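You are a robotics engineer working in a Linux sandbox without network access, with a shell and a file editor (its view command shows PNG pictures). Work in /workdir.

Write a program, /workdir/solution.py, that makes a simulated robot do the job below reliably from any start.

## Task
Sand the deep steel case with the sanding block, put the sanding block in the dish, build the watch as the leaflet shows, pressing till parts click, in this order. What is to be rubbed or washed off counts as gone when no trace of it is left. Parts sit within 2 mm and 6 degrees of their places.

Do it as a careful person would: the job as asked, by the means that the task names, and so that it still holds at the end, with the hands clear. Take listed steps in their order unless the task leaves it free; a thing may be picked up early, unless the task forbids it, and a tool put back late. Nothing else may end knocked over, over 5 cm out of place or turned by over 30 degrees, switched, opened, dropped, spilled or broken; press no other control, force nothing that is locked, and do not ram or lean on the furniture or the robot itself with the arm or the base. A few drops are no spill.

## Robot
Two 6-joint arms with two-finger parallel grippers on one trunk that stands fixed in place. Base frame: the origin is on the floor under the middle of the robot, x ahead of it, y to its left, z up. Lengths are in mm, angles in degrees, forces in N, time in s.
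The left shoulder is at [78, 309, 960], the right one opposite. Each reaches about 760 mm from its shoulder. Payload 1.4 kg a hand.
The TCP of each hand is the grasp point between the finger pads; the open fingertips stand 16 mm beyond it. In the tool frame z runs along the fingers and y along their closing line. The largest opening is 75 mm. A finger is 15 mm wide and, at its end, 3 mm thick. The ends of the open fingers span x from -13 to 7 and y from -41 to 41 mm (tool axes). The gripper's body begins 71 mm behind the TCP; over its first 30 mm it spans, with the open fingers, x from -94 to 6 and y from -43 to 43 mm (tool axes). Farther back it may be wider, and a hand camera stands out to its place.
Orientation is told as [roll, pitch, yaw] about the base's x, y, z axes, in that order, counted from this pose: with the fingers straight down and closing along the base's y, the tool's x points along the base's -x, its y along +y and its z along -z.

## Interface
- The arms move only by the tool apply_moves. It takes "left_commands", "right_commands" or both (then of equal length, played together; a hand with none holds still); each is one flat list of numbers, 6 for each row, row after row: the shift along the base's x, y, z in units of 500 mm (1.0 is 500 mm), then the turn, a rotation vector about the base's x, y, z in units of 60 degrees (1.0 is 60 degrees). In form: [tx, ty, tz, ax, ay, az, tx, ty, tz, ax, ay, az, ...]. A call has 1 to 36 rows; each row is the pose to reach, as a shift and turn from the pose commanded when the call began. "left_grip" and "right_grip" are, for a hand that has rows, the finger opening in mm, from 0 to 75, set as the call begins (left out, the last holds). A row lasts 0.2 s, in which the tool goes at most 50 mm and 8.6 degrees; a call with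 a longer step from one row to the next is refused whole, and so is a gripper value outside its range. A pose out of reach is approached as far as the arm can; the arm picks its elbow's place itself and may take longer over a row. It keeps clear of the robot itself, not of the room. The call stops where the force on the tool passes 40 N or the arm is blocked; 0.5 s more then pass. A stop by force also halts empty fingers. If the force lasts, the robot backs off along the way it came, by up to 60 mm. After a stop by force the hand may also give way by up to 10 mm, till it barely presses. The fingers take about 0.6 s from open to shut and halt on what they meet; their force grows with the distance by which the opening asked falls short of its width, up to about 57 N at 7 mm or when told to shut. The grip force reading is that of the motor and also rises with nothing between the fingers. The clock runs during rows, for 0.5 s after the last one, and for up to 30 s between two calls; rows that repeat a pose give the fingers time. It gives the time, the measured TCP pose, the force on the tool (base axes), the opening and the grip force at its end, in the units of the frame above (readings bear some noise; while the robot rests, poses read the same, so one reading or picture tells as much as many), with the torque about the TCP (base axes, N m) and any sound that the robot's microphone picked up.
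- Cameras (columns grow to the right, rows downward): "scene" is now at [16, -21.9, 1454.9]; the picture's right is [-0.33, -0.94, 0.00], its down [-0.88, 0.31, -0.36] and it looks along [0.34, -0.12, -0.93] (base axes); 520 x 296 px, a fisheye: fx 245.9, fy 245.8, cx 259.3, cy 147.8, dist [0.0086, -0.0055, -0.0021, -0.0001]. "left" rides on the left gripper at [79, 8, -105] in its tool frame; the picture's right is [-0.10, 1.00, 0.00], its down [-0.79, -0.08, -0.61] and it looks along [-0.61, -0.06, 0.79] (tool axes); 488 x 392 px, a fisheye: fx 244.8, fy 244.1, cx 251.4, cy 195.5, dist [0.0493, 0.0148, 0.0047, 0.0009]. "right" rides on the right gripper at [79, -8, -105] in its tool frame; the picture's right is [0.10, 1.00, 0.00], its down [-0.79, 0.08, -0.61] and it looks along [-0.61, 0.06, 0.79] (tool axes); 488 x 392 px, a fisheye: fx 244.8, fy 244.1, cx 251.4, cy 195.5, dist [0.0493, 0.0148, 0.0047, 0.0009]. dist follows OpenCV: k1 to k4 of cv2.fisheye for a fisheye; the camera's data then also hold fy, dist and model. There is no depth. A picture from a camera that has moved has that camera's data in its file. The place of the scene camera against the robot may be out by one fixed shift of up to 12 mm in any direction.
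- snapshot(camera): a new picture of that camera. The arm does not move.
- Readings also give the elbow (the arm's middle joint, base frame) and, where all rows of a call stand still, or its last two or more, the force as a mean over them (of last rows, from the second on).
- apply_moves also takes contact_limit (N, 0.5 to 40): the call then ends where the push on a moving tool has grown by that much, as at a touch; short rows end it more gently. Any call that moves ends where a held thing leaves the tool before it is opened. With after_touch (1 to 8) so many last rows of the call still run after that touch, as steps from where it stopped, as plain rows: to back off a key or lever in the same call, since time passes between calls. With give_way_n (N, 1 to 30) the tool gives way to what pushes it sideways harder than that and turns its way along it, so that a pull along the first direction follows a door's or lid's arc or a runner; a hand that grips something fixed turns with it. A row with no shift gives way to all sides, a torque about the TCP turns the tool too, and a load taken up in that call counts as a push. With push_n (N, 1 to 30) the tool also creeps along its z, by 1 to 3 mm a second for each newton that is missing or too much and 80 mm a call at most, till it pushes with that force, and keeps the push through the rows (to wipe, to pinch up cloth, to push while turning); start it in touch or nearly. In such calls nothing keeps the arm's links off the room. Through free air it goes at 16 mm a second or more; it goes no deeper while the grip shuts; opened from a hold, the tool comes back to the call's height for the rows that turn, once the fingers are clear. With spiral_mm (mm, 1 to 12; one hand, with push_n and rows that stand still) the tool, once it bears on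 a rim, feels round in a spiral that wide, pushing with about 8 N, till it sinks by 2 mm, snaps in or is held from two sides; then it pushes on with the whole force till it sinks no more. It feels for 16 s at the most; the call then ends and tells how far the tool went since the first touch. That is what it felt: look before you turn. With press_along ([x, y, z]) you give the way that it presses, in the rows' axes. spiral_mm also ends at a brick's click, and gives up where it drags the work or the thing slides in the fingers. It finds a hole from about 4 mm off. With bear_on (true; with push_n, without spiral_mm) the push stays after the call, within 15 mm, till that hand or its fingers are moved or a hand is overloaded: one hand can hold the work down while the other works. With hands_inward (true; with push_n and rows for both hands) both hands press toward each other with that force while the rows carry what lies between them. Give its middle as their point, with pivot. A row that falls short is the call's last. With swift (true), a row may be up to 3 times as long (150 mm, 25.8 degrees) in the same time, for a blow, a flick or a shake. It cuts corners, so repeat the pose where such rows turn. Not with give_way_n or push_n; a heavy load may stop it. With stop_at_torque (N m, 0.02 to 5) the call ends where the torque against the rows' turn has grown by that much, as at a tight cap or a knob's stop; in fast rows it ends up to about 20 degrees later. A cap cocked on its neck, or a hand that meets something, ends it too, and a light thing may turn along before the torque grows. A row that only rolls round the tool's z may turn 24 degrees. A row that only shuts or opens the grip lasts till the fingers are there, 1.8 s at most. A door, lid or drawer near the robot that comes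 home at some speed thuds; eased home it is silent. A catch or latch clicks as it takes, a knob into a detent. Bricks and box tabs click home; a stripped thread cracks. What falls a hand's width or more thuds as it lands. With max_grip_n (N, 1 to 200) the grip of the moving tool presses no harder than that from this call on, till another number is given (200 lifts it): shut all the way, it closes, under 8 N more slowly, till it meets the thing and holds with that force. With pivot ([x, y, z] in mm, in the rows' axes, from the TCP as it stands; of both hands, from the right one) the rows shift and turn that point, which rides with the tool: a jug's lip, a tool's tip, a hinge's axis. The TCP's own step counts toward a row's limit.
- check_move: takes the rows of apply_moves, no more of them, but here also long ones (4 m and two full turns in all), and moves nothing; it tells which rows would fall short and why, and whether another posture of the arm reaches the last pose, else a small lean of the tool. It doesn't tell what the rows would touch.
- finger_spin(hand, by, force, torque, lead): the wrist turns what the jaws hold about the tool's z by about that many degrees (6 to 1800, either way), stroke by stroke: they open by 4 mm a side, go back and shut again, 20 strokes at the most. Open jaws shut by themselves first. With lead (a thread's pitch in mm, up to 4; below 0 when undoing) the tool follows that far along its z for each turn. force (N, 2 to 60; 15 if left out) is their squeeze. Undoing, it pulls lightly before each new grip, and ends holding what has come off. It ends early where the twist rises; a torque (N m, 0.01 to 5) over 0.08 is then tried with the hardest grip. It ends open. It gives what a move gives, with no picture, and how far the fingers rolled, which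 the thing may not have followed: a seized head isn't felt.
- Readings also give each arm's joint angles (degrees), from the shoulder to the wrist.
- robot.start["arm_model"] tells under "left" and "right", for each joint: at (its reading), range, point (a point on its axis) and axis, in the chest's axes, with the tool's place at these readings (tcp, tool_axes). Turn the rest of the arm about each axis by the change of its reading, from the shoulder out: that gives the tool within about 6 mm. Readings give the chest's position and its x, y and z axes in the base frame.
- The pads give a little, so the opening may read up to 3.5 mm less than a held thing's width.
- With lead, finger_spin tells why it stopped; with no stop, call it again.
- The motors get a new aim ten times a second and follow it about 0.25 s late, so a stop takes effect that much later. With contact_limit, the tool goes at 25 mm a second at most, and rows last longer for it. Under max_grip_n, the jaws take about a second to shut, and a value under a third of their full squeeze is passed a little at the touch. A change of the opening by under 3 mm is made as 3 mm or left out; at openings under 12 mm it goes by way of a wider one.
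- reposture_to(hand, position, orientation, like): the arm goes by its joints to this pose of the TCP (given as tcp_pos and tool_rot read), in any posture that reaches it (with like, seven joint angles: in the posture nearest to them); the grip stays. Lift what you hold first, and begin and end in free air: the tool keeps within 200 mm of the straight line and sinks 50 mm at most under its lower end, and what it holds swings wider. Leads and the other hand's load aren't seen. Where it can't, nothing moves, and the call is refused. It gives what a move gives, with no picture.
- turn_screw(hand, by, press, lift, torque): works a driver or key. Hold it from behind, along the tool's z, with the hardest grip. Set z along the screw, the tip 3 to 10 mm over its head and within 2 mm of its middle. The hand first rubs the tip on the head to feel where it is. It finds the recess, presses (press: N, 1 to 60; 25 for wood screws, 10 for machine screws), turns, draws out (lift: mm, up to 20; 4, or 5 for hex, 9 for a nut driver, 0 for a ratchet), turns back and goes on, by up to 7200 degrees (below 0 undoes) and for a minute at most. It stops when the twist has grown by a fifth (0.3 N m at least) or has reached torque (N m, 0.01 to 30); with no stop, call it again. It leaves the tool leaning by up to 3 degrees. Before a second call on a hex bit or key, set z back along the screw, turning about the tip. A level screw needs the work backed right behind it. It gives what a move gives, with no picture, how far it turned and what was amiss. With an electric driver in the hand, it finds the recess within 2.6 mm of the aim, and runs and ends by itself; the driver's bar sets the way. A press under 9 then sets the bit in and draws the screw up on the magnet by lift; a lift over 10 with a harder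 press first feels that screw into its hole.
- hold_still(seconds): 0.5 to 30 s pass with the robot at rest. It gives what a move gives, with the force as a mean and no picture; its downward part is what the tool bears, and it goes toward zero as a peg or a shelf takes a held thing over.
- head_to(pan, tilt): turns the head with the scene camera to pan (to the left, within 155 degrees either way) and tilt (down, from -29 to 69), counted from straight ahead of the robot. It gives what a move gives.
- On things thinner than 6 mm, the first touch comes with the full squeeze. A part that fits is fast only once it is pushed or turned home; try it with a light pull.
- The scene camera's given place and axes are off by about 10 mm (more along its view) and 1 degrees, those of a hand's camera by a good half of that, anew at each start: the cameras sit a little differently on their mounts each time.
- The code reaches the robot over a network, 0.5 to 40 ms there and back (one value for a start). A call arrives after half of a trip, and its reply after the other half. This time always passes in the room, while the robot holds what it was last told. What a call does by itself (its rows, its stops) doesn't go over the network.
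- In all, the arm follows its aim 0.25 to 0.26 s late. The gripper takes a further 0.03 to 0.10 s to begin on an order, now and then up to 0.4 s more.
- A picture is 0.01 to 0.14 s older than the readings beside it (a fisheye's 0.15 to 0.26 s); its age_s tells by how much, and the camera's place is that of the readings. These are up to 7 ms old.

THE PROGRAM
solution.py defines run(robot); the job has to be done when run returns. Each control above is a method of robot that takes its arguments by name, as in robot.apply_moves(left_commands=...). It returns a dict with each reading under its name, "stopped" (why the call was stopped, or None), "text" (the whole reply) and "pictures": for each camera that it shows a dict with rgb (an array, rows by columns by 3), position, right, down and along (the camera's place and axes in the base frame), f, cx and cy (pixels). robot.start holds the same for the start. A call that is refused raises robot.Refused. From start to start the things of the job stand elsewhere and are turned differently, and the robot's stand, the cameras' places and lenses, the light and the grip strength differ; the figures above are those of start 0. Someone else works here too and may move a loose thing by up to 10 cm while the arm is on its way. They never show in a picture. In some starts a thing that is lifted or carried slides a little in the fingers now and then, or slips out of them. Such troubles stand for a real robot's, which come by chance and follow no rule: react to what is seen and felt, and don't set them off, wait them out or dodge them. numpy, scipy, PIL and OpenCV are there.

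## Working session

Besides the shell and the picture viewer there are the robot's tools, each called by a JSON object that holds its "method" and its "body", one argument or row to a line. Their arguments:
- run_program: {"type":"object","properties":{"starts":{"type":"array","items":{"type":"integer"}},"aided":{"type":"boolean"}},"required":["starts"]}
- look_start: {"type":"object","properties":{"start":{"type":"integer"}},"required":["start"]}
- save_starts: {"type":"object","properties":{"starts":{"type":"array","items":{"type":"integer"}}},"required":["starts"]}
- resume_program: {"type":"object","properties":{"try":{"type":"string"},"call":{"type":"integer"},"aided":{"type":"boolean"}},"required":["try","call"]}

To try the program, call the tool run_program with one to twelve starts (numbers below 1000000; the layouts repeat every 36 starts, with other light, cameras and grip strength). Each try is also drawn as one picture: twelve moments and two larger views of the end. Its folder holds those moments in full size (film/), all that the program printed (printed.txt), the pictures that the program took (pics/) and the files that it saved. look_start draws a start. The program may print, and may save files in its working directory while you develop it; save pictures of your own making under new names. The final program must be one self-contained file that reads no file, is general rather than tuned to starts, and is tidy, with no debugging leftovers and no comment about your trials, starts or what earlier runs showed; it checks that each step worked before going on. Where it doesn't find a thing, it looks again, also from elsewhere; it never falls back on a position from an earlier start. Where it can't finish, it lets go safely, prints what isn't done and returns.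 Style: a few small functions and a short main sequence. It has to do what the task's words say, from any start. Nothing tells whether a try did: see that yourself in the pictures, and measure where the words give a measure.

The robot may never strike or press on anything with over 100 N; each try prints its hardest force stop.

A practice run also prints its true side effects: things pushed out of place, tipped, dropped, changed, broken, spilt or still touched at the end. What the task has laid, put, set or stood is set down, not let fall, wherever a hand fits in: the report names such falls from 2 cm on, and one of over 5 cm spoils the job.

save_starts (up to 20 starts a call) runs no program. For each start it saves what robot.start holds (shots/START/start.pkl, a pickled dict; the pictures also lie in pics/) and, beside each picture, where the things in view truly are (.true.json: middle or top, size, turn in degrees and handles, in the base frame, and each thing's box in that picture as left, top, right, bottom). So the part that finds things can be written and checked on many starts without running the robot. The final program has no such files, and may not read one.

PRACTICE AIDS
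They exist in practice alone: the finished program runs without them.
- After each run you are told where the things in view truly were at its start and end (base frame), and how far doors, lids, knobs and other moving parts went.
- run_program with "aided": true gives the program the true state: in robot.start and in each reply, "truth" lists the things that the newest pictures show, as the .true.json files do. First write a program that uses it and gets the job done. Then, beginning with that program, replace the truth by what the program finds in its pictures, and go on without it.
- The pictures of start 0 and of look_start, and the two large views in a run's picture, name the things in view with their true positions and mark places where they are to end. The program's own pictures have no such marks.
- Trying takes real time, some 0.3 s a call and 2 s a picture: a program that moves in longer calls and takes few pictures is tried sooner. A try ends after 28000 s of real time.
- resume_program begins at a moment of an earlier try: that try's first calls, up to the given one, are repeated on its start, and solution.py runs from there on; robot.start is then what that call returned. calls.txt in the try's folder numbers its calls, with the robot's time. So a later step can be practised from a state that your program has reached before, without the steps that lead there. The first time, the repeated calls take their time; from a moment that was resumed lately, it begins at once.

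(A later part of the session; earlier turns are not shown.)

{"method": "run_program", "body": {
  "starts": [324,327,305,307,310,315],
  "aided": true
}}

```text
start 324: the program ran to its end; ended at 1369 s after 940 calls; force stops 0; side effects: none; picture: runs/068_start324/film.png
truly, at the start (base frame, mm): sanding block middle [484.0, -87.0, 751.0], turned 72.0 degrees; deep steel case middle [572.0, -100.0, 768.0], turned -90.0 degrees; dish top [580.0, -325.0, 744.0], turned -90.0 degrees; movement ring middle [536.0, 114.0, 759.0], turned -104.0 degrees; dial movement middle [519.0, 45.0, 760.0], turned -174.0 degrees; domed watch glass middle [481.0, 127.0, 759.0], turned -104.0 degrees; fluted bezel middle [465.0, 59.0, 760.0], turned -104.0 degrees; buckle strap middle [493.0, -167.0, 742.0], turned -165.0 degrees; tail strap middle [463.0, -286.0, 759.0], turned -111.0 degrees; watch parts board middle [500.0, 86.0, 749.0], turned -104.0 degrees; strap rest middle [442.0, -279.0, 748.0], turned -111.0 degrees; dish middle [580.0, -325.0, 747.0], turned -90.0 degrees
truly, at the end (base frame, mm): sanding block middle [579.0, -325.0, 755.0], turned -30.0 degrees; deep steel case middle [572.0, -100.0, 768.0], turned -89.0 degrees; dish top [580.0, -325.0, 744.0], turned -90.0 degrees; movement ring middle [570.0, -101.0, 767.0], turned 105.0 degrees; dial movement middle [569.0, -101.0, 768.0], turned -87.0 degrees; fluted bezel middle [570.0, -100.0, 775.0], turned -102.0 degrees; buckle strap middle [568.0, -34.0, 764.0], turned -88.0 degrees; tail strap middle [571.0, -181.0, 764.0], turned -90.0 degrees; strap rest middle [442.0, -279.0, 748.0], turned -111.0 degrees; red tin middle [490.0, -545.0, 752.0], turned -80.0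 degrees; parcel box left front ear middle [469.0, -642.0, 741.0], turned to -0.0 degrees (shut 90.0, open 0.0); dish middle [580.0, -325.0, 747.0], turned -90.0 degrees; strap carton middle [610.0, -550.0, 749.0], turned -6.0 degrees; parcel box left side middle [562.0, -642.0, 741.0], turned to 0.0 degrees (shut 90.0, open 0.0); parcel box inner wall middle [422.0, -770.0, 741.0], turned to 0.0 degrees (shut 90.0, open 0.0); parcel box wall top middle [446.0, -770.0, 741.0], turned to -0.0 degrees (shut 90.0, open 0.0)
truly, parts that move: parcel box left front ear turns from 90 (shut) to 0 (open) degrees: -0 at the start, -0 to -0 on the way, -0 at the end; parcel box left side turns from 90 (shut) to 0 (open) degrees: 0 at the start, 0 to 0 on the way, 0 at the end; parcel box inner wall turns from 90 (shut) to 0 (open) degrees: 0 at the start, 0 to 0 on the way, 0 at the end; parcel box left back ear turns from 90 (shut) to 0 (open) degrees: 0 at the start, 0 to 0 on the way, 0 at the end; parcel box front wall turns from 90 (shut) to 0 (open) degrees: -0 at the start, -0 to -0 on the way, -0 at the end; parcel box left lid wing turns from 90 (shut) to 0 (open) degrees: 0 at the start, 0 to 0 on the way, 0 at the end; parcel box wall top turns from 90 (shut) to 0 (open) degrees: -0 at the start, -0 to -0 on the way, -0 at the end
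the fingers missed the movement ring

start 327: the program ran to its end; ended at 1336 s after 782 calls; force stops 0; side effects: none; picture: runs/068_start327/film.png
truly, at the start (base frame, mm): sanding block middle [475.0, 43.0, 751.0], turned 116.0 degrees; deep steel case middle [572.0, 50.0, 768.0], turned -90.0 degrees; dish top [567.0, -165.0, 744.0], turned 16.0 degrees; movement ring middle [564.0, 275.0, 759.0], turned -88.0 degrees; dial movement middle [567.0, 205.0, 760.0], turned -158.0 degrees; domed watch glass middle [508.0, 273.0, 759.0], turned -88.0 degrees; fluted bezel middle [511.0, 203.0, 760.0], turned -88.0 degrees; buckle strap middle [451.0, -238.0, 747.0], turned -69.0 degrees; tail strap middle [457.0, -152.0, 759.0], turned -77.0 degrees; strap rest middle [436.0, -158.0, 748.0], turned -77.0 degrees; watch parts board middle [538.0, 239.0, 749.0], turned -88.0 degrees; dish middle [567.0, -165.0, 747.0], turned 16.0 degrees; red tin middle [490.0, -395.0, 752.0], turned -80.0 degrees
truly, at the end (base frame, mm): sanding block middle [567.0, -166.0, 755.0], turned -74.0 degrees; deep steel case middle [573.0, 50.0, 768.0], turned -90.0 degrees; dish top [567.0, -165.0, 744.0], turned 16.0 degrees; dial movement middle [570.0, 50.0, 768.0], turned -90.0 degrees; domed watch glass middle [570.0, 50.0, 774.0], turned -147.0 degrees; fluted bezel middle [570.0, 50.0, 775.0], turned -85.0 degrees; buckle strap middle [568.0, 117.0, 764.0], turned -86.0 degrees; tail strap middle [568.0, -31.0, 764.0], turned -92.0 degrees; red tin middle [490.0, -395.0, 752.0], turned -80.0 degrees; parcel box left front ear middle [468.0, -492.0, 741.0], turned to -0.0 degrees (shut 90.0, open 0.0); parcel box inner wall middle [421.0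, -620.0, 741.0], turned to 0.0 degrees (shut 90.0, open 0.0); parcel box wall top middle [446.0, -620.0, 741.0], turned to -0.0 degrees (shut 90.0, open 0.0); parcel box front wall middle [471.0, -620.0, 741.0], turned to -0.0 degrees (shut 90.0, open 0.0); strap rest middle [436.0, -158.0, 748.0], turned -77.0 degrees; parcel box left side middle [561.0, -492.0, 741.0], turned to 0.0 degrees (shut 90.0, open 0.0); watch parts board middle [537.0, 239.0, 749.0], turned -88.0 degrees
truly, parts that move: parcel box left front ear turns from 90 (shut) to 0 (open) degrees: -0 at the start, -0 to -0 on the way, -0 at the end; parcel box inner wall turns from 90 (shut) to 0 (open) degrees: 0 at the start, 0 to 0 on the way, 0 at the end; parcel box wall top turns from 90 (shut) to 0 (open) degrees: -0 at the start, -0 to -0 on the way, -0 at the end; parcel box front wall turns from 90 (shut) to 0 (open) degrees: -0 at the start, -0 to -0 on the way, -0 at the end; parcel box left side turns from 90 (shut) to 0 (open) degrees: 0 at the start, 0 to 0 on the way, 0 at the end; parcel box left back ear turns from 90 (shut) to 0 (open) degrees: 0 at the start, 0 to 0 on the way, 0 at the end

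start 305: the program ran to its end; ended at 1443 s after 911 calls; force stops 0; side effects: none; picture: runs/068_start305/film.png
truly, at the start (base frame, mm): sanding block middle [510.0, 44.0, 751.0], turned 124.0 degrees; deep steel case middle [572.0, 0.0, 768.0], turned -90.0 degrees; dish top [580.0, -225.0, 744.0], turned -90.0 degrees; movement ring middle [523.0, 236.0, 759.0], turned -57.0 degrees; dial movement middle [561.0, 177.0, 760.0], turned -127.0 degrees; domed watch glass middle [476.0, 205.0, 759.0], turned -57.0 degrees; fluted bezel middle [514.0, 147.0, 760.0], turned -57.0 degrees; buckle strap middle [466.0, -45.0, 742.0], turned -137.0 degrees; tail strap middle [467.0, -240.0, 759.0], turned -64.0 degrees; strap rest middle [448.0, -251.0, 748.0], turned -64.0 degrees; dish middle [580.0, -225.0, 747.0], turned -90.0 degrees; watch parts board middle [518.0, 191.0, 749.0], turned -57.0 degrees; red tin middle [490.0, -445.0, 752.0], turned -80.0 degrees
truly, at the end (base frame, mm): sanding block middle [578.0, -226.0, 755.0], turned -180.0 degrees; deep steel case middle [572.0, 0.0, 768.0], turned -90.0 degrees; dish top [580.0, -225.0, 744.0], turned -90.0 degrees; dial movement middle [570.0, 0.0, 768.0], turned -98.0 degrees; domed watch glass middle [570.0, 0.0, 774.0], turned 37.0 degrees; fluted bezel middle [570.0, 0.0, 775.0], turned -57.0 degrees; buckle strap middle [567.0, 66.0, 764.0], turned -86.0 degrees; tail strap middle [569.0, -81.0, 764.0], turned -91.0 degrees; red tin middle [490.0, -445.0, 752.0], turned -80.0 degrees; parcel box left front ear middle [468.0, -542.0, 741.0], turned to -0.0 degrees (shut 90.0, open 0.0); strap rest middle [448.0, -251.0, 748.0], turned -64.0 degrees; parcel box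 inner wall middle [421.0, -670.0, 741.0], turned to 0.0 degrees (shut 90.0, open 0.0); parcel box wall top middle [446.0, -670.0, 741.0], turned to -0.0 degrees (shut 90.0, open 0.0); parcel box front wall middle [471.0, -670.0, 741.0], turned to -0.0 degrees (shut 90.0, open 0.0); parcel box left side middle [561.0, -542.0, 741.0], turned to 0.0 degrees (shut 90.0, open 0.0); watch parts board middle [518.0, 191.0, 749.0], turned -57.0 degrees
truly, parts that move: parcel box left front ear turns from 90 (shut) to 0 (open) degrees: -0 at the start, -0 to -0 on the way, -0 at the end; parcel box inner wall turns from 90 (shut) to 0 (open) degrees: 0 at the start, 0 to 0 on the way, 0 at the end; parcel box wall top turns from 90 (shut) to 0 (open) degrees: -0 at the start, -0 to -0 on the way, -0 at the end; parcel box left side turns from 90 (shut) to 0 (open) degrees: 0 at the start, 0 to 0 on the way, 0 at the end; parcel box front wall turns from 90 (shut) to 0 (open) degrees: -0 at the start, -0 to -0 on the way, -0 at the end; parcel box left back ear turns from 90 (shut) to 0 (open) degrees: 0 at the start, 0 to 0 on the way, 0 at the end; parcel box left lid wing turns from 90 (shut) to 0 (open) degrees: 0 at the start, 0 to 0 on the way, 0 at the end

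start 307: the program ran to its end; ended at 1707 s after 1039 calls; force stops 0; side effects: none; picture: runs/068_start307/film.png
truly, at the start (base frame, mm): sanding block middle [384.0, -10.0, 751.0], turned 52.0 degrees; deep steel case middle [572.0, -50.0, 768.0], turned -90.0 degrees; dish top [580.0, -275.0, 744.0], turned -90.0 degrees; movement ring middle [523.0, 194.0, 759.0], turned -104.0 degrees; dial movement middle [506.0, 126.0, 760.0], turned -174.0 degrees; domed watch glass middle [468.0, 208.0, 759.0], turned -104.0 degrees; fluted bezel middle [451.0, 140.0, 760.0], turned -104.0 degrees; buckle strap middle [481.0, -12.0, 742.0], turned 128.0 degrees; tail strap middle [455.0, -183.0, 759.0], turned -81.0 degrees; strap rest middle [434.0, -188.0, 748.0], turned -81.0 degrees; dish middle [580.0, -275.0, 747.0], turned -90.0 degrees; watch parts board middle [487.0, 167.0, 749.0], turned -104.0 degrees
truly, at the end (base frame, mm): sanding block middle [580.0, -273.0, 755.0], turned -90.0 degrees; deep steel case middle [572.0, -50.0, 768.0], turned -90.0 degrees; dish top [580.0, -275.0, 744.0], turned -90.0 degrees; dial movement middle [570.0, -50.0, 768.0], turned -89.0 degrees; domed watch glass middle [570.0, -50.0, 774.0], turned -133.0 degrees; fluted bezel middle [570.0, -50.0, 775.0], turned -104.0 degrees; buckle strap middle [571.0, 16.0, 764.0], turned -91.0 degrees; tail strap middle [569.0, -131.0, 764.0], turned -90.0 degrees; red tin middle [490.0, -495.0, 752.0], turned -80.0 degrees; parcel box left front ear middle [468.0, -592.0, 741.0], turned to -0.0 degrees (shut 90.0, open 0.0); strap rest middle [434.0, -188.0, 748.0], turned -81.0 degrees; watch parts board middle [487.0, 167.0, 749.0], turned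 -104.0 degrees; parcel box inner wall middle [421.0, -720.0, 741.0], turned to 0.0 degrees (shut 90.0, open 0.0); dish middle [580.0, -275.0, 747.0], turned -90.0 degrees; parcel box left side middle [561.0, -592.0, 741.0], turned to 0.0 degrees (shut 90.0, open 0.0); strap carton middle [610.0, -500.0, 749.0], turned -6.0 degrees
truly, parts that move: parcel box left front ear turns from 90 (shut) to 0 (open) degrees: -0 at the start, -0 to -0 on the way, -0 at the end; parcel box inner wall turns from 90 (shut) to 0 (open) degrees: 0 at the start, 0 to 0 on the way, 0 at the end; parcel box left side turns from 90 (shut) to 0 (open) degrees: 0 at the start, 0 to 0 on the way, 0 at the end; parcel box wall top turns from 90 (shut) to 0 (open) degrees: -0 at the start, -0 to -0 on the way, -0 at the end; parcel box left back ear turns from 90 (shut) to 0 (open) degrees: 0 at the start, 0 to 0 on the way, 0 at the end; parcel box left lid wing turns from 90 (shut) to 0 (open) degrees: 0 at the start, 0 to 0 on the way, 0 at the end
the right arm can't reach

start 310: the program ran to its end; ended at 1394 s after 819 calls; force stops 0; side effects: none; picture: runs/068_start310/film.png
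truly, at the start (base frame, mm): sanding block middle [491.0, 33.0, 751.0], turned 103.0 degrees; deep steel case middle [572.0, 50.0, 768.0], turned -90.0 degrees; dish top [580.0, -175.0, 744.0], turned -90.0 degrees; movement ring middle [498.0, 237.0, 759.0], turned -93.0 degrees; dial movement middle [494.0, 167.0, 760.0], turned -163.0 degrees; domed watch glass middle [442.0, 240.0, 759.0], turned -93.0 degrees; fluted bezel middle [438.0, 170.0, 760.0], turned -93.0 degrees; buckle strap middle [404.0, -131.0, 755.0], turned 11.0 degrees; tail strap middle [475.0, -106.0, 759.0], turned -63.0 degrees; watch parts board middle [468.0, 204.0, 749.0], turned -93.0 degrees; strap rest middle [455.0, -117.0, 748.0], turned -63.0 degrees; dish middle [580.0, -175.0, 747.0], turned -90.0 degrees; red tin middle [490.0, -395.0, 752.0], turned -80.0 degrees
truly, at the end (base frame, mm): sanding block middle [578.0, -174.0, 755.0], turned -58.0 degrees; deep steel case middle [572.0, 49.0, 768.0], turned -92.0 degrees; dish top [580.0, -175.0, 744.0], turned -90.0 degrees; dial movement middle [569.0, 49.0, 768.0], turned -92.0 degrees; domed watch glass middle [570.0, 49.0, 774.0], turned -36.0 degrees; fluted bezel middle [570.0, 49.0, 775.0], turned -127.0 degrees; buckle strap middle [569.0, 115.0, 764.0], turned -88.0 degrees; tail strap middle [566.0, -32.0, 764.0], turned -93.0 degrees; red tin middle [490.0, -395.0, 752.0], turned -80.0 degrees; parcel box left front ear middle [468.0, -492.0, 741.0], turned to -0.0 degrees (shut 90.0, open 0.0); parcel box inner wall middle [421.0, -620.0, 741.0], turned to 0.0 degrees (shut 90.0, open 0.0); parcel box wall top middle [446.0, -620.0, 741.0], turned to -0.0 degrees (shut 90.0, open 0.0); parcel box front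 wall middle [471.0, -620.0, 741.0], turned to -0.0 degrees (shut 90.0, open 0.0); watch parts board middle [468.0, 204.0, 749.0], turned -93.0 degrees; parcel box left side middle [561.0, -492.0, 741.0], turned to 0.0 degrees (shut 90.0, open 0.0); strap rest middle [455.0, -117.0, 748.0], turned -63.0 degrees
truly, parts that move: parcel box left front ear turns from 90 (shut) to 0 (open) degrees: -0 at the start, -0 to -0 on the way, -0 at the end; parcel box inner wall turns from 90 (shut) to 0 (open) degrees: 0 at the start, 0 to 0 on the way, 0 at the end; parcel box wall top turns from 90 (shut) to 0 (open) degrees: -0 at the start, -0 to -0 on the way, -0 at the end; parcel box front wall turns from 90 (shut) to 0 (open) degrees: -0 at the start, -0 to -0 on the way, -0 at the end; parcel box left side turns from 90 (shut) to 0 (open) degrees: 0 at the start, 0 to 0 on the way, 0 at the end; parcel box left back ear turns from 90 (shut) to 0 (open) degrees: 0 at the start, 0 to 0 on the way, 0 at the end
the fingers missed the buckle strap

start 315: the program ran to its end; ended at 1367 s after 790 calls; force stops 0; side effects: none; picture: runs/068_start315/film.png
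truly, at the start (base frame, mm): sanding block middle [452.0, 82.0, 751.0], turned 67.0 degrees; deep steel case middle [572.0, 50.0, 768.0], turned -90.0 degrees; dish top [580.0, -175.0, 744.0], turned -90.0 degrees; movement ring middle [485.0, 283.0, 759.0], turned -98.0 degrees; dial movement middle [475.0, 214.0, 760.0], turned -168.0 degrees; fluted bezel middle [420.0, 221.0, 760.0], turned -98.0 degrees; buckle strap middle [450.0, -55.0, 742.0], turned -179.0 degrees; tail strap middle [457.0, -155.0, 759.0], turned -95.0 degrees; strap rest middle [435.0, -154.0, 748.0], turned -95.0 degrees; dish middle [580.0, -175.0, 747.0], turned -90.0 degrees; watch parts board middle [452.0, 252.0, 749.0], turned -98.0 degrees
truly, at the end (base frame, mm): sanding block middle [579.0, -176.0, 755.0], turned -59.0 degrees; deep steel case middle [571.0, 50.0, 768.0], turned -89.0 degrees; dish top [580.0, -175.0, 744.0], turned -90.0 degrees; dial movement middle [569.0, 50.0, 768.0], turned -90.0 degrees; domed watch glass middle [569.0, 50.0, 774.0], turned -43.0 degrees; fluted bezel middle [569.0, 50.0, 775.0], turned 174.0 degrees; buckle strap middle [567.0, 116.0, 764.0], turned -88.0 degrees; tail strap middle [571.0, -31.0, 764.0], turned -89.0 degrees; parcel box left front ear middle [468.0, -492.0, 741.0], turned to -0.0 degrees (shut 90.0, open 0.0); red tin middle [490.0, -395.0, 752.0], turned -80.0 degrees; watch parts board middle [452.0, 252.0, 749.0], turned -98.0 degrees; parcel box inner wall middle [421.0, -620.0, 741.0], turned to 0.0 degrees (shut 90.0, open 0.0); parcel box wall top middle [446.0, -620.0, 741.0], turned to -0.0 degrees (shut 90.0, open 0.0); parcel box front wall middle [471.0, -620.0, 741.0], turned to -0.0 degrees (shut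 90.0, open 0.0); parcel box left side middle [561.0, -492.0, 741.0], turned to 0.0 degrees (shut 90.0, open 0.0); strap rest middle [435.0, -154.0, 748.0], turned -95.0 degrees
truly, parts that move: parcel box left front ear turns from 90 (shut) to 0 (open) degrees: -0 at the start, -0 to -0 on the way, -0 at the end; parcel box inner wall turns from 90 (shut) to 0 (open) degrees: 0 at the start, 0 to 0 on the way, 0 at the end; parcel box wall top turns from 90 (shut) to 0 (open) degrees: -0 at the start, -0 to -0 on the way, -0 at the end; parcel box left side turns from 90 (shut) to 0 (open) degrees: 0 at the start, 0 to 0 on the way, 0 at the end; parcel box front wall turns from 90 (shut) to 0 (open) degrees: -0 at the start, -0 to -0 on the way, -0 at the end; parcel box left lid wing turns from 90 (shut) to 0 (open) degrees: 0 at the start, 0 to 0 on the way, 0 at the end
```

```bash
cd /workdir; P='TR\|PRINT\|STEP\|> align\|> pinch\|> spin\|> sweep\|  case' W=200 ./ev 68 305 | sed -n '5,80p'
```

```text
 102.8 STEP 4 @50
 309.4 STEP 5 @158
 428.5 STEP 6 @223
 434.6 case (0.5 -0.3 21.7 y0 t0.0) T[2 0 22..33 y-90 t0] E[0.5 -0.3 -0.4 0.0d]
 551.3 case (0.3 0.1 21.7 y0.3 t0.0) T[2 0 22..33 y-90 t0] E[0.3 0.2 -0.4 0.3d]
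 551.3 STEP 7 @298
 765.1 TR before case 2,0 y-89 t0 z22..33 | dial 0,-1 y-97 t0 z24..31 | glass 0,0 y38 t0 z33..38
 793.7 TR after clicks 1 case 3,0 y-89 t0 z22..33 | dial 1,-1 y-97 t0 z24..31 | glass 0,-1 y38 t0 z32..37
 793.7 STEP 8 @476
 873.6 TR before case 3,0 y-89 t0 z22..33 | dial 1,-1 y-97 t0 z24..31 | glass 0,0 y38 t0 z32..37 | bezel 0,0 y-55 t0 z32..39
 901.1 TR after clicks 1 case 2,0 y-89 t0 z22..33 | dial 0,-1 y-98 t0 z24..31 | glass 0,0 y37 t0 z32..37 | bezel 0,0 y-56 t0 z31..38
 901.1 STEP 9 @563
 911.4 case (0.2 -0.2 21.7 y0.7 t0.0) T[2 0 22..33 y-89 t0] E[0.2 -0.2 -0.4 -0.3d]
 999.2 case (-0.2 -0 21.7 y1.6 t0.0) T[2 0 22..33 y-89 t0] E[-0.2 0.1 -0.4 0.6d]
 999.2 > align buckle strap @624
1053.1 case (-0.3 0.2 21.7 y1.6 t0.0) T[2 0 22..33 y-89 t0] E[-0.3 0.2 -0.4 0.6d]
1053.1 TR before case 2,0 y-89 t0 z22..33 | dial 0,0 y-97 t0 z24..31 | glass 0,0 y38 t0 z32..37 | bezel 0,0 y-56 t0 z31..38 | buckle -2,66 y-88 t1 z22..28
1084.6 TR after clicks 0 case 3,0 y-91 t0 z22..33 | dial 1,-1 y-99 t0 z24..31 | glass 1,0 y36 t0 z32..37 | bezel 1,0 y-58 t0 z31..38 | buckle -1,66 y-87 t1 z22..28
1084.6 TR before case 3,0 y-91 t0 z22..33 | dial 1,-1 y-99 t0 z24..31 | glass 1,0 y36 t0 z32..37 | bezel 1,0 y-58 t0 z31..38 | buckle -1,66 y-87 t1 z22..28
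1113.2 TR after clicks 1 case 2,0 y-93 t0 z22..33 | dial 0,0 y-101 t0 z24..31 | glass 0,0 y34 t0 z32..37 | bezel 0,0 y-60 t0 z31..38 | buckle 0,66 y-89 t0 z22..26
1113.2 STEP 10 @706
1121.8 case (0.1 0 21.7 y-2.9 t0.0) T[2 0 22..33 y-93 t0] E[0.1 -0.1 -0.4 0.1d]
1121.8 > pinch bezel 2.91 @712
1173.1 case (0.6 0.3 21.7 y-0 t0.0) T[3 0 22..33 y-90 t0] E[-0.4 0.3 -0.4 -0.0d]
1267.5 case (0.6 0.2 21.7 y-1.7 t0.0) T[3 0 22..33 y-90 t0] E[-0.4 0.1 -0.4 -1.7d]
1267.5 > align tail strap @807
1315.1 case (0.9 0.3 21.7 y-0.7 t0.0) T[3 0 22..33 y-90 t0] E[-0.1 0.3 -0.4 -0.7d]
1315.1 > align tail strap @834
1374.7 case (1 0.3 21.7 y-1 t0.0) T[3 0 22..33 y-90 t0] E[-0 0.3 -0.4 -1.0d]
1374.7 TR before case 3,0 y-90 t0 z22..33 | dial 1,0 y-98 t0 z24..31 | glass 1,0 y36 t0 z32..37 | bezel 1,0 y-57 t0 z31..38 | buckle -2,67 y-86 t0 z22..26 | tail 0,-80 y-91 t0 z23..28
1407.3 TR after clicks 1 case 2,0 y-90 t0 z22..33 | dial 0,0 y-98 t0 z24..31 | glass 0,0 y37 t0 z32..37 | bezel 0,0 y-57 t0 z31..38 | buckle -3,66 y-86 t0 z22..26 | tail -1,-81 y-91 t0 z22..26
1407.3 STEP 11 @896
1416.1 STEP 12 @902
1426.9 case (0.6 0.1 21.7 y0.2 t0.0) T[2 0 22..33 y-90 t0] E[0.6 0.1 -0.4 0.2d]
1426.9 STEP 13 @907
1426.9 STEP 14 @907
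```

```bash
cd /workdir && awk '$1>=490 && $1<=800' runs/068_start305/log.txt | cut -c1-210 | grep -v "arrive" | head -90
```

```text
 498.8       detect parts board  ok #37 0.73 q 0.86 next [] (-50.0 193.6 -0.3 y123.3 t0.3) T[-52 191 0..19 y-57 t0] E[1.8 2.5 0.2 0.3d]
 498.8       detect dial  ok #37 0.63 q 0.94 next [] (-7.7 179.8 17.0 y-37.3 t0.3) T[-9 177 17..24 y-127 t0] E[1.1 2.8 0.6 -0.3d]
 498.8       detect bezel  ok #37 0.42 q 0.58 next [] (-54.3 151.6 16.6 y0.0 t0.3) T[-56 147 17..24 y-57 t0] E[1.4 4.6 0.1]
 498.8     look #37 left (-5.5 176.7 22.8 y-66.9 t30.0) holder 0.69 shift [-0.1 0 -0.1]
 500.6       grip 0 -> 35.6 drift [0 -0.7 0]
 503.3       detect parts board  ok #38 0.86 q 0.97 next [] (-50.1 192.9 -0.2 y123.1 t0.2) T[-52 191 0..19 y-57 t0] E[1.7 1.9 0.3 0.1d]
 503.3     look #38 left (-7.8 176.2 37.6 y-66.9 t29.8) holder 0.52 shift [-0 0 0.1] | load q 0.90 d [0.2 -0.1 0.4][0.2 0 0.1] at (-9.4 180.1 32.3 y-37.2 t0.4) T[-10 178 31..39 y-127 t1] E[0.4 2.1 0.9 -0.2d]
 503.3    route dial left tool (-10.8 183.5 51.5 y-66.9 t29.8) lean 30 goal 0 cpu 0.0
 503.3    > land left case (0.0 0.0 11.0 y-0.0 t0.0) [0.90 0.90 2.50] @264
 514.1     look #39 left (3.6 -0.1 49.9 y-29.9 t29.9) holder 0.92 shift [-0.2 0.5 -0.7] | load q 0.86 d [0.1 -0 -0][0.2 0.1 0.1] at (0.0 1.9 44.6 y-0.1 t0.5) T[1 2 44..51 y-90 t0] E[-1.2 -0.1 0.2 -0.1d]
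 521.0     look #40 left (3.6 -2.1 44.0 y-29.8 t30.5) holder 0.93 shift [0.1 0.1 -0] | load q 0.88 d [0 -0 -0][0.1 0 0.1] at (0.1 -0.1 38.5 y0.0 t0.1) T[1 0 38..45 y-90 t0] E[-1.1 -0.1 0.1 0.0d]
 527.8     look #41 left (4.3 -2.1 39.0 y-29.9 t30.6) holder 0.92 shift [0 -0.1 -0.1] | load q 0.88 d [0.1 -0 -0][0 0 -0] at (0.9 -0.1 33.5 y0.0 t0.2) T[1 0 33..40 y-90 t0] E[-0.3 -0.1 0.1 0.0d]
 527.8    > let_go left @282
 529.6       grip 45 -> 44.7 drift [-0.3 0.7 -2]
 533.1      detect dial  ok #42 0.55 q 0.76 next [] (-0.4 0.6 24.5 y1.7 t0.1) T[0 0 24..31 y-88 t0] E[-0.6 0.6 0.1 -0.3d]
 533.1    look #42 left (2.2 -0.9 57.7 y-29.8 t29.9) holder 0.93 shift [-0.3 -0.2 -0.2]
 545.4    look #43 left (-48.5 78.5 52.6 y89.6 t15.1) holder 0.80 shift [-1.3 -1.4 -0.1]
 551.3   look #44 left (-65.0 65.6 50.6 y75.4 t6.2) holder 0.93 shift [0.9 1 0.7]
 551.3     case (0.3 0.1 21.7 y0.3 t0.0) T[2 0 22..33 y-90 t0] E[0.3 0.2 -0.4 0.3d]
 551.3  STEP 7 @298
 551.3  > fit_cover glass 5 8 @298
 551.3   > take glass 0.00 [] @298
 551.3    route glass left tool (-92.4 206.7 34.7 y0.0 t8.0) lean 8 goal (-163.2 -4.8 0.0 y-0.0 t0.0) cpu 3.5
 556.0       regain [-0.1 0.3 0.1] 4.7
 565.3      detect glass  ok #45 1.00 q 1.00 next [] (-93.5 206.9 16.0 y0.0 t0.4) T[-94 205 17..22 y-57 t0] E[0.3 1.9 -0.4]
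 565.3    look #45 left (-93.6 203.2 43.5 y0.0 t7.1) holder 0.95 shift [-1.9 -1.8 -0.6]
 565.3      detect glass any ok #45 1.00 q 1.00 next [0.15] (-93.5 206.9 16.0 y0.0 t0.4) T[-94 205 17..22 y-57 t0] E[0.3 1.9 -0.4]
 565.3    route glass left tool (-92.3 206.9 34.0 y0.0 t7.6) lean 8 goal (-163.2 -4.8 0.0 y-0.0 t0.0) cpu 3.4
 575.6      detect parts board  ok #46 0.89 q 1.00 next [] (-51.1 192.5 -0.6 y122.9 t0.3) T[-52 191 0..19 y-57 t0] E[0.7 1.5 -0.1 -0.1d]
 575.6      detect glass  ok #46 1.00 q 1.00 next [] (-93.6 206.9 16.1 y0.0 t0.1) T[-94 205 17..22 y-57 t0] E[0.2 1.9 -0.3]
 575.6    look #46 left (-90.2 206.2 25.4 y-0.2 t7.5) holder 0.91 shift [-0 -0.1 0.1]
 587.2      detect parts board  ok #47 0.87 q 0.99 next [] (-51.1 192.5 -0.4 y122.9 t0.2) T[-52 191 0..19 y-57 t0] E[0.6 1.5 0.1 -0.1d]
 587.2      detect glass  ok #47 1.00 q 1.00 next [] (-93.7 206.9 16.4 y0.0 t0.0) T[-94 205 17..22 y-57 t0] E[0.1 1.9 -0.0]
 587.2    look #47 left (-90.2 207.3 18.2 y-0.0 t8.0) holder 0.96 shift [-0.4 0.1 -0.4]
 588.8      grip 0 -> 38.6 drift [-0.7 0 -0.6]
 591.5    look #48 left (-92.5 207.9 33.4 y-0.2 t7.4) holder 0.97 shift [-0.3 -0.3 -0.1] | load q 0.94 d [0.1 0 0.1][-0.1 -0.1 0] at (-95.1 207.9 32.3 y0.1 t0.4) T[-96 207 33..38 y-57 t1] E[0.7 0.9 -1.1]
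 591.5   route glass left tool (-94.5 207.8 49.3 y-0.2 t7.4) lean 8 goal (-163.2 -4.8 0.0 y-0.0 t0.0) cpu 2.8
 591.5   > set_aside left (-163.2 -4.8 0.0 y-0.0 t0.0) @323
 591.5    > land left holder (-163.2 -4.8 0.0 y-0.0 t0.0) 3.50 4 @323
 603.2     look #49 left (-159.4 -4.1 48.3 y-0.3 t7.8) holder 0.80 shift [0.3 0.3 0.1] | load q 0.17 d [-0 0 0][0 0 -0] at (-162.1 -4.1 47.1 y-0.0 t0.3) T[-159 -3 47..52 y-57 t0] E[-3.3 -1.0 -0.3]
 610.1     look #50 left (-160.5 -4.3 7.7 y-0.3 t7.8) holder 0.20 shift [-0.1 -0 -0.2] | load q 0.83 d [-0 0.1 0.1][0 -0.1 0] at (-163.2 -4.1 6.5 y-0.1 t0.1) T[-162 -4 6..12 y-57 t1] E[-1.4 -0.2 0.1]
 616.5     look #51 left (-160.1 -6.4 2.7 y-0.2 t7.8) holder 0.10 shift [-0 -0.3 0.2] | load q 0.60 d [-0 0 0.1][-0.1 -0.1 0] at (-162.8 -6.2 1.7 y0.1 t0.4) T[-161 -6 2..7 y-57 t1] E[-2.0 -0.2 -0.7]
 616.5    > let_go left @341
 618.1       grip 48 -> 47.6 drift [-0.4 1.6 0.9]
 620.5   > take glass 0.00 [] @344
 620.5    route glass left tool (-160.7 -2.4 19.9 y-119.9 t30.1) lean 30 goal 3 cpu 0.2
 634.4      detect glass  ok #52 0.06 q 0.15 next [] (-164.9 -7.4 -0.1 y0.1 t0.0) T[-161 -6 0..5 y-57 t0] E[-4.1 -1.4 0.5]
 634.4    look #52 left (-165.7 -9.0 44.5 y-119.6 t29.7) holder 0.84 shift [-0.3 -0.1 -0.5]
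 634.4      detect glass any ok #52 0.14 q 0.35 next [0.06] (-17.5 -170.1 1.8 y-0.0 t8.8) T[-161 -6 0..5 y-57 t0] E[143.3 -163.7 2.4]
 634.4    route glass left tool (-162.2 -3.9 18.3 y-120.0 t30.0) lean 30 goal 3 cpu 0.2
 642.2      detect glass  ok #53 0.47 q 0.60 next [] (-164.7 -7.0 -0.2 y0.0 t0.1) T[-161 -6 0..5 y-57 t0] E[-3.9 -1.0 0.4]
 642.2    look #53 left (-165.3 -10.4 10.2 y-119.9 t30.1) holder 0.44 shift [0.6 0.7 -0.4]
 649.1      detect glass  ok #54 0.57 q 0.69 next [] (-164.8 -7.3 -0.4 y0.0 t0.2) T[-161 -6 0..5 y-57 t0] E[-4.0 -1.3 0.2]
 649.1    look #54 left (-165.7 -9.7 5.2 y-120.1 t29.9) holder 0.39 shift [0 0 0]
 655.9      detect glass  ok #55 0.60 q 0.71 next [] (-164.7 -7.0 -0.4 y0.0 t0.3) T[-161 -6 0..5 y-57 t0] E[-3.9 -0.9 0.2]
 655.9    look #55 left (-165.7 -10.7 5.0 y-119.9 t30.0) holder 0.39 shift [0 0 0]
 657.7      grip 0 -> 39.1 drift [-0.4 0.4 0.2]
 660.4    look #56 left (-166.8 -9.8 21.4 y-120.1 t30.1) holder 0.49 shift [0.2 0.2 1] | load q 0.72 d [-0.1 -0.1 0.4][-1.3 0.5 -0] at (-165.1 -6.8 16.3 y0.0 t1.5) T[-161 -6 16..21 y-57 t0] E[-4.3 -0.8 0.9]
 660.4   route glass left tool (-162.8 -2.8 35.2 y-120.1 t30.1) lean 29 goal (-143.2 75.2 0.0 y90.0 t0.0) cpu 3.0
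 660.4   > set_aside left (-143.2 75.2 0.0 y90.0 t0.0) @373
 660.4    > land left holder (-143.2 75.2 0.0 y90.0 t0.0) 3.50 4 @373
 677.0     look #57 left (-140.3 73.2 47.7 y-30.5 t28.3) holder 0.91 shift [1 -0.1 0.9] | load q 0.36 d [-0 0 -0.1][0 -0 0] at (-143.4 75.0 42.7 y89.6 t0.4) T[-143 74 42..48 y33 t2] E[-0.6 1.0 0.3]
 684.1     look #58 left (-140.0 73.2 11.4 y-30.0 t28.6) holder 0.90 shift [0 0 0] | load q 0.82 d [0.1 -0.2 0.2][-0.1 0.1 -0] at (-143.1 75.1 6.5 y90.1 t0.0) T[-142 76 6..12 y33 t1] E[-1.3 -0.9 0.1]
 690.7     look #59 left (-138.9 72.3 4.7 y-30.1 t28.8) holder 0.89 shift [0 0 0] | load q 0.74 d [-0.1 0.2 -0.7][1.3 -0.9 -0] at (-142.0 74.2 -0.9 y90.0 t1.3) T[-141 75 0..5 y33 t0] E[-1.2 -0.9 -0.3]
 690.7    > let_go left @392
 692.4       grip 48 -> 48.2 drift [0.6 0.4 0.2]
 694.8   > take glass 0.00 [] @395
 694.8    route glass left tool (-145.5 76.1 17.4 y-30.1 t28.7) lean 30 goal 3 cpu 0.2
 699.9      detect glass  ok #60 0.12 q 0.25 next [] (-141.8 75.4 -0.1 y90.0 t0.0) T[-141 75 0..5 y33 t0] E[-1.0 0.4 0.5]
 699.9    look #60 left (-139.2 74.1 47.4 y-29.9 t28.7) holder 0.92 shift [0.4 0.8 0]
 699.9      detect glass any ok #60 0.42 q 0.83 next [0.31] (39.9 72.5 2.9 y-0.2 t8.7) T[-141 75 0..5 y33 t0] E[181.1 -2.6 3.5]
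 699.9    route glass left tool (-145.2 77.5 18.3 y-30.0 t30.0) lean 30 goal 0 cpu 0.2
 707.9      detect glass  ok #61 0.54 q 0.67 next [] (-141.8 75.2 -0.4 y-0.0 t0.1) T[-141 75 0..5 y33 t0] E[-1.0 0.2 0.2]
 707.9    look #61 left (-139.1 73.6 11.2 y-29.9 t29.8) holder 0.90 shift [0.1 0.4 0.1]
 714.5      detect glass  ok #62 0.57 q 0.69 next [] (-142.6 75.3 0.1 y0.0 t0.2) T[-141 75 0..5 y33 t0] E[-1.8 0.3 0.7]
 714.5    look #62 left (-139.3 73.5 5.0 y-30.0 t29.9) holder 0.87 shift [0.1 0.3 0.1]
 716.3      grip 0 -> 39.1 drift [0.4 0.5 0.2]
 719.0    look #63 left (-141.3 74.8 21.7 y-29.9 t29.6) holder 0.93 shift [0.1 0 -0] | load q 0.71 d [0.1 -0.1 0.4][-0.2 -0.3 -0] at (-144.6 76.7 17.0 y-0.1 t0.2) T[-143 76 16..22 y33 t0] E[-1.8 0.7 0.6]
 719.0   route glass left tool (-148.2 78.8 35.6 y-29.9 t29.6) lean 29 goal 0 cpu 0.0
 719.0   > land left case (0.0 0.0 14.8 y-0.0 t0.0) [0.80 0.80 1.60] @417
 733.9    look #64 left (2.3 -4.4 51.6 y-29.9 t29.5) holder 0.93 shift [-0.8 -1.1 -0.2] | load q 0.71 d [-0.1 -0 0][-0.1 -0.3 -0] at (-1.0 -2.5 46.9 y-0.0 t0.5) T[-1 -3 47..52 y33 t0] E[-0.3 0.5 0.5]
 740.8    look #65 left (4.1 -0.3 46.1 y-29.4 t29.0) holder 0.93 shift [0.6 1.3 0.1] | load q 0.74 d [0.1 -0 0.1][0 0 0] at (0.8 1.6 41.5 y0.4 t0.5) T[1 1 41..46 y33 t1] E[-0.4 0.6 0.1]
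 747.6    look #66 left (4.2 -0.9 40.4 y-30.1 t29.0) holder 0.92 shift [0.2 0.3 0] | load q 0.74 d [0.1 0 0.1][0.1 0.1 -0] at (1.0 1.0 35.9 y-0.2 t0.3) T[1 1 35..41 y33 t1] E[-0.2 -0.0 0.5]
 759.8    look #67 left (4.6 -2.2 40.9 y-29.8 t29.2) holder 0.92 shift [-0.2 -0.1 -0.5] | load q 0.66 d [-0.1 -0.1 -0][0.1 -0 0] at (1.4 -0.4 36.3 y0.0 t0.4) T[2 -1 36..41 y33 t1] E[-0.8 0.6 0.9]
 759.8   > let_go left @446
 761.5      grip 48 -> 48.2 drift [0.7 -0.1 1.3]
 765.1     detect glass nothing
 765.1   look #68 left (2.4 -0.9 57.1 y-29.8 t28.3) holder 0.93 shift [-0.9 0.1 -0.8]
 765.1   > click_in glass [.] 8 @451
 765.1    TR before case 2,0 y-89 t0 z22..33 | dial 0,-1 y-97 t0 z24..31 | glass 0,0 y38 t0 z33..38
```

```bash
cd /workdir && cat src/50_bench.py
```

```text
# ------------------------------------------------------------------ what lies where

FOUND = .45  # the score from which a thing counts as seen


class Bench:
    """The arms, the things and the bare places of the table."""

    def __init__(self, robot):
        self.arms = [Arm(robot, side) for side in ("left", "right")]
        self.holder, self.case, self.block = make_holder(), make_case(), make_block()
        self.board, self.rest, self.dish = self.trays = make_trays()
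        self.ring, self.dial, self.glass, self.bezel = self.round_parts = make_round_parts()
        self.buckle, self.tail = self.straps = make_straps()
        self.parts = [self.block, self.tail, self.buckle, self.dial, self.ring, self.bezel, self.glass]  # still loose
        self.things = [make_shelf(), self.holder, self.case, *self.loose]
        self.bare = np.zeros(GRID.shape[:2], np.uint8)
        self.glances = cycle(((0, 0), (-70, 70), (50, -70), (-70, -70), (50, 70)))  # each search looks from elsewhere
        self.active = None

    @property
    def loose(self):
        return [*self.trays, *self.parts]

    @property
    def loaded(self):
        return [arm for arm in self.arms if arm.load]

    @property
    def clicks(self):
        return sum(arm.clicks for arm in self.arms)

    def fitted(self, part):
        self.parts.remove(part)
        for arm in self.arms:
            arm.clicks = 0

    def use(self, arm):
        if arm is not self.active:
            self.arms[arm is self.arms[0]].park()
            self.active = arm

    def holding(self, thing):
        return next((arm for arm in self.arms if arm.load is thing), None)

    def others(self, thing):
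        return [other for other in self.things if other is not thing and other.pose is not None]

    def look(self, arm):
        """Takes a picture and sets by it the arm's errors, its load, the things nearby and the bare places."""
        view = arm.look()
        if not arm.tied:
            arm.balance = view.balance = colour_balance(view)
        if arm.load:
            arm.load.pose = arm.pose @ arm.held
        self.tie(arm, view)
        if arm.load:
            self.watch_load(view, arm)
        if self.holder in view.things and arm.load not in self.straps:  # a strap hides the lugs
            self.locate_case(view)
        for thing in self.loose:
            if thing.pose is not None and thing is not arm.load and norm(thing.middle - arm.pose[:3, 3]) < 150:
                self.detect([view], thing, anywhere=False)
        if arm.tied:
            points = level(TABLE)
            bare = (view.sharpness(points) > .1) & (view.sample(view.project(points), view.materials["table"]) > .5)
            self.bare |= cv2.morphologyEx(bare.astype(np.uint8), cv2.MORPH_OPEN, np.ones((4, 4)))
        return view

    def tie(self, arm, view):
        """The holder is fixed, level and square to the table: it shows how the arm's readings are off."""
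        def fit(guess):
            return view.fit(holder, guess, (10, 10, 10, 3, 3, 3), (14, 8, 5, 3, 2, 2), self.others(holder), .65 * share)

        holder = self.holder
        share = .27 if arm.tied and apart(arm.pose, holder.pose) < 130 else .55  # from close by, a part of it will do
        seen = fit(holder.pose) if arm.tied else best_of(fit(guess.pose) for guess in likely_poses(view, holder, TABLE))
        if .5 < seen.quality < .88:  # its long edges may fit though it lies farther along
            shifted = best_of(fit(seen.pose @ at(y=along)) for along in (-12, 12))
            seen = shifted if shifted.quality > seen.quality + .04 else seen
        if seen.quality < .62 or view.shows(view.project(carry(seen.pose, holder.edges[:, :3]))).mean() < share:
            return
        if holder.pose is None:
            holder.pose = at(*seen.pose[:2, 3], TABLE, 15 * round(yaw_of(seen.pose) / 15))
            self.case.pose = holder.pose @ at(z=CASE_FOOT)
        arm.anchor(view, seen, holder.pose)
        arm.tied = True
        view.things.append(holder)

    def locate_case(self, view):
        """The case has some play between the holder's pins; its lugs show how it is turned."""
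        case, others = self.case, self.others(self.case)
        if norm((view.pose - case.pose)[:3, 3]) < 230:
            guess = view.vote(case, self.holder.pose @ at(z=CASE_FOOT), others)
            quality, pose, certainty = view.fit(case, guess, (1, 1, .1, .1, .1, 2), (2, 2, 2), others)
            if quality > .3 and inv(certainty)[5, 5] < .4 ** 2:
                case.pose = at(*between(case.pose, pose, .6)[:2, 3], case.pose[2, 3], yaw_of(pose))
                view.things.append(case)

    def at_seat(self, part):
        return part.pose is not None and not self.holding(part) and apart(part.pose, self.case.pose @ part.seat) < 8

    def seated(self, part, pose):
        gap = (inv(self.case.pose @ part.seat) @ pose)[:3, 3]
        return norm(gap[:2]) < 3 and abs(gap[2]) < 2

    def match(self, view, thing, guess, spread):
        """Fits a loose thing near a guess; the quality also tells how well it is seen and how its colours agree."""
        others = self.others(thing)
        guess = view.vote(thing, guess, others)
        if thing is self.dial:
            guess = turned_to_twelve(view, guess)
        quality, pose, _ = view.fit(thing, guess, spread, (4, 3, 2, 2), others)
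        if thing is self.glass and (apart(pose, self.case.pose) < 35 or tilt_of(pose) > 12):  # other edges pass for it
            return Fit(0.0, pose)
        if thing is self.bezel and apart(pose, self.case.pose) < 8 and golden(view, pose) < .67:
            return Fit(0.0, pose)
        if thing in self.straps and norm(carry(pose, thing.edges[:, :3]) - self.case.pose[:3, 3], axis=1).min() < 17:
            return Fit(0.0, pose)
        core = carry(pose, (thing.edges[:, :3] + thing.centre) / 2)
        if thing in self.parts and any(other.covers(core).mean() > .7 for other in others if other in self.parts):
            return Fit(0.0, pose)
        shown = np.clip(view.sharpness(carry(pose, thing.edges[:, :3])) / .8, 0, 1).mean()
        colours = .5 + likeness(view, thing, pose) / 2 if thing.looks else np.sqrt(quality)
        return Fit(quality * shown ** .3 * colours, pose)

    def fit(self, view, thing, guess, ground):
        """The same where it can rest: in its seat or on the ground, a map of heights."""
        if thing in self.trays:
            if np.mean(ground[cells(carry(guess, thing.edges[:, :3]))] > 0) > .3:
                return Fit(0.0, guess)
            return self.match(view, thing, guess, (6, 6, 4, 1.5, 1.5, 5))
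        if thing.seat is not None and apart(self.case.pose @ thing.seat, guess) < thing.span[0] - 1:
            seat = self.case.pose @ thing.seat
            fit = self.match(view, thing, levelled(guess, seat[2, 3]), (3, 3, .3, .5, .5, 3))
            if fit.quality > FOUND and self.seated(thing, fit.pose):
                return fit
        on, beside = (resting(thing, guess, heights) for heights in (ground, cv2.erode(ground, np.ones((5, 5)))))
        height = .5 if self.board in view.things and on[2, 3] > TABLE + 10 and thing in self.round_parts else 1.5
        rests = [on, beside][:1 + (abs(on - beside).max() > .1)]
        if thing in self.straps and tilt_of(on) > 1:  # it may lean on one long edge
            rests += [on @ frame(turn([roll, 0, 0])) for roll in (-30, -15, 15, 30)]
        flat, leaning = (6, 6, height, 1, 1, 5), (6, 6, 3, 7, 4, 5)
        return best_of(self.match(view, thing, rest, flat if tilt_of(rest) < 1 else leaning)
                       for rest in rests if abs(carry(rest, thing.centre) - carry(guess, thing.centre))[2] < 11)

    def detect(self, views, thing, anywhere=True):
        """Looks for a thing in these views, at its last place or anywhere around; tells whether it shows."""
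        if thing is self.glass and self.at_seat(thing):  # there it can only be felt
            return False
        above = self.loose[self.loose.index(thing):] + [arm.load for arm in self.arms]
        ground = height_map([other for other in self.others(thing) if other not in above])
        guesses = [(view, fit) for view in views for z in thing.levels * anywhere
                   for fit in likely_poses(view, thing, TABLE + z)
                   if thing.pose is None or apart(fit.pose, thing.pose) < 230]
        guesses = [(view, fit.pose) for view, fit in sorted(guesses, key=lambda guess: -guess[1].quality)[:24]]
        guesses = [(view, thing.pose) for view in views if thing.pose is not None] + guesses
        fits = [(view, self.fit(view, thing, guess, ground)) for view, guess in guesses]
        fits += [(view, glass_on_table(view)) for view in views if thing is self.glass]
        best, seen_in = Fit(FOUND, None), None
        for view, (quality, pose, _) in fits:
            if quality and thing.pose is not None and unmoved(pose, thing.pose):
                quality += .1
            if quality > best.quality:
                best, seen_in = Fit(quality, pose), view
        if seen_in:
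            thing.pose = best.pose
            seen_in.things.append(thing)
        return bool(seen_in)

    def watch_load(self, view, arm):
        """Measures how the thing sits in the fingers, where it may have slid."""
        thing = arm.load
        thing.pose = arm.pose @ arm.held
        shape, others = thing.close_up, self.others(thing)
        still = view.fit(shape, thing.pose, (.8, .8, .8, 1, 1, 1.5), (2, 2, 2), others)
        guess = view.vote(shape, thing.pose, others)
        sight, shift = carry(guess, thing.centre) - view.pose[:3, 3], carry(guess, thing.centre) - thing.middle
        unlikely = sight * (1, 1, .4)  # of the places on the line of sight, rather one that it has sunk to
        guess = at(*-sight * (unlikely @ shift) / (unlikely @ sight)) @ guess
        slid = view.fit(shape, guess, (2, 2, 2.5, 5, 5, 2), (5, 3, 2, 2), others)
        faint = thing is self.glass and apart(thing.pose, self.case.pose) < 40  # the case's rim looks much like it
        quality, pose, _ = slid if slid.quality > max(still.quality + (.3 if faint else .08), .5) else still
        if quality > .3:
            thing.pose, arm.held = pose, inv(arm.pose) @ pose

    def heights(self, skip):
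        """Two maps of heights over the table: of the known things, and of what else may stand there."""
        hidden = (self.bare == 0) & (height_map(self.others(None)) == 0)
        depth = CELL * cv2.distanceTransform(hidden.astype(np.uint8), cv2.DIST_L2, 5).clip(0, 200)
        behind = np.inf if self.holder.pose is None else self.holder.pose[0, 3] + 60
        unknown = np.clip(2.3 * (depth - 3), 0, np.where(GRID[..., 0] > behind, 270, 26))
        return height_map(self.others(skip)), unknown
```

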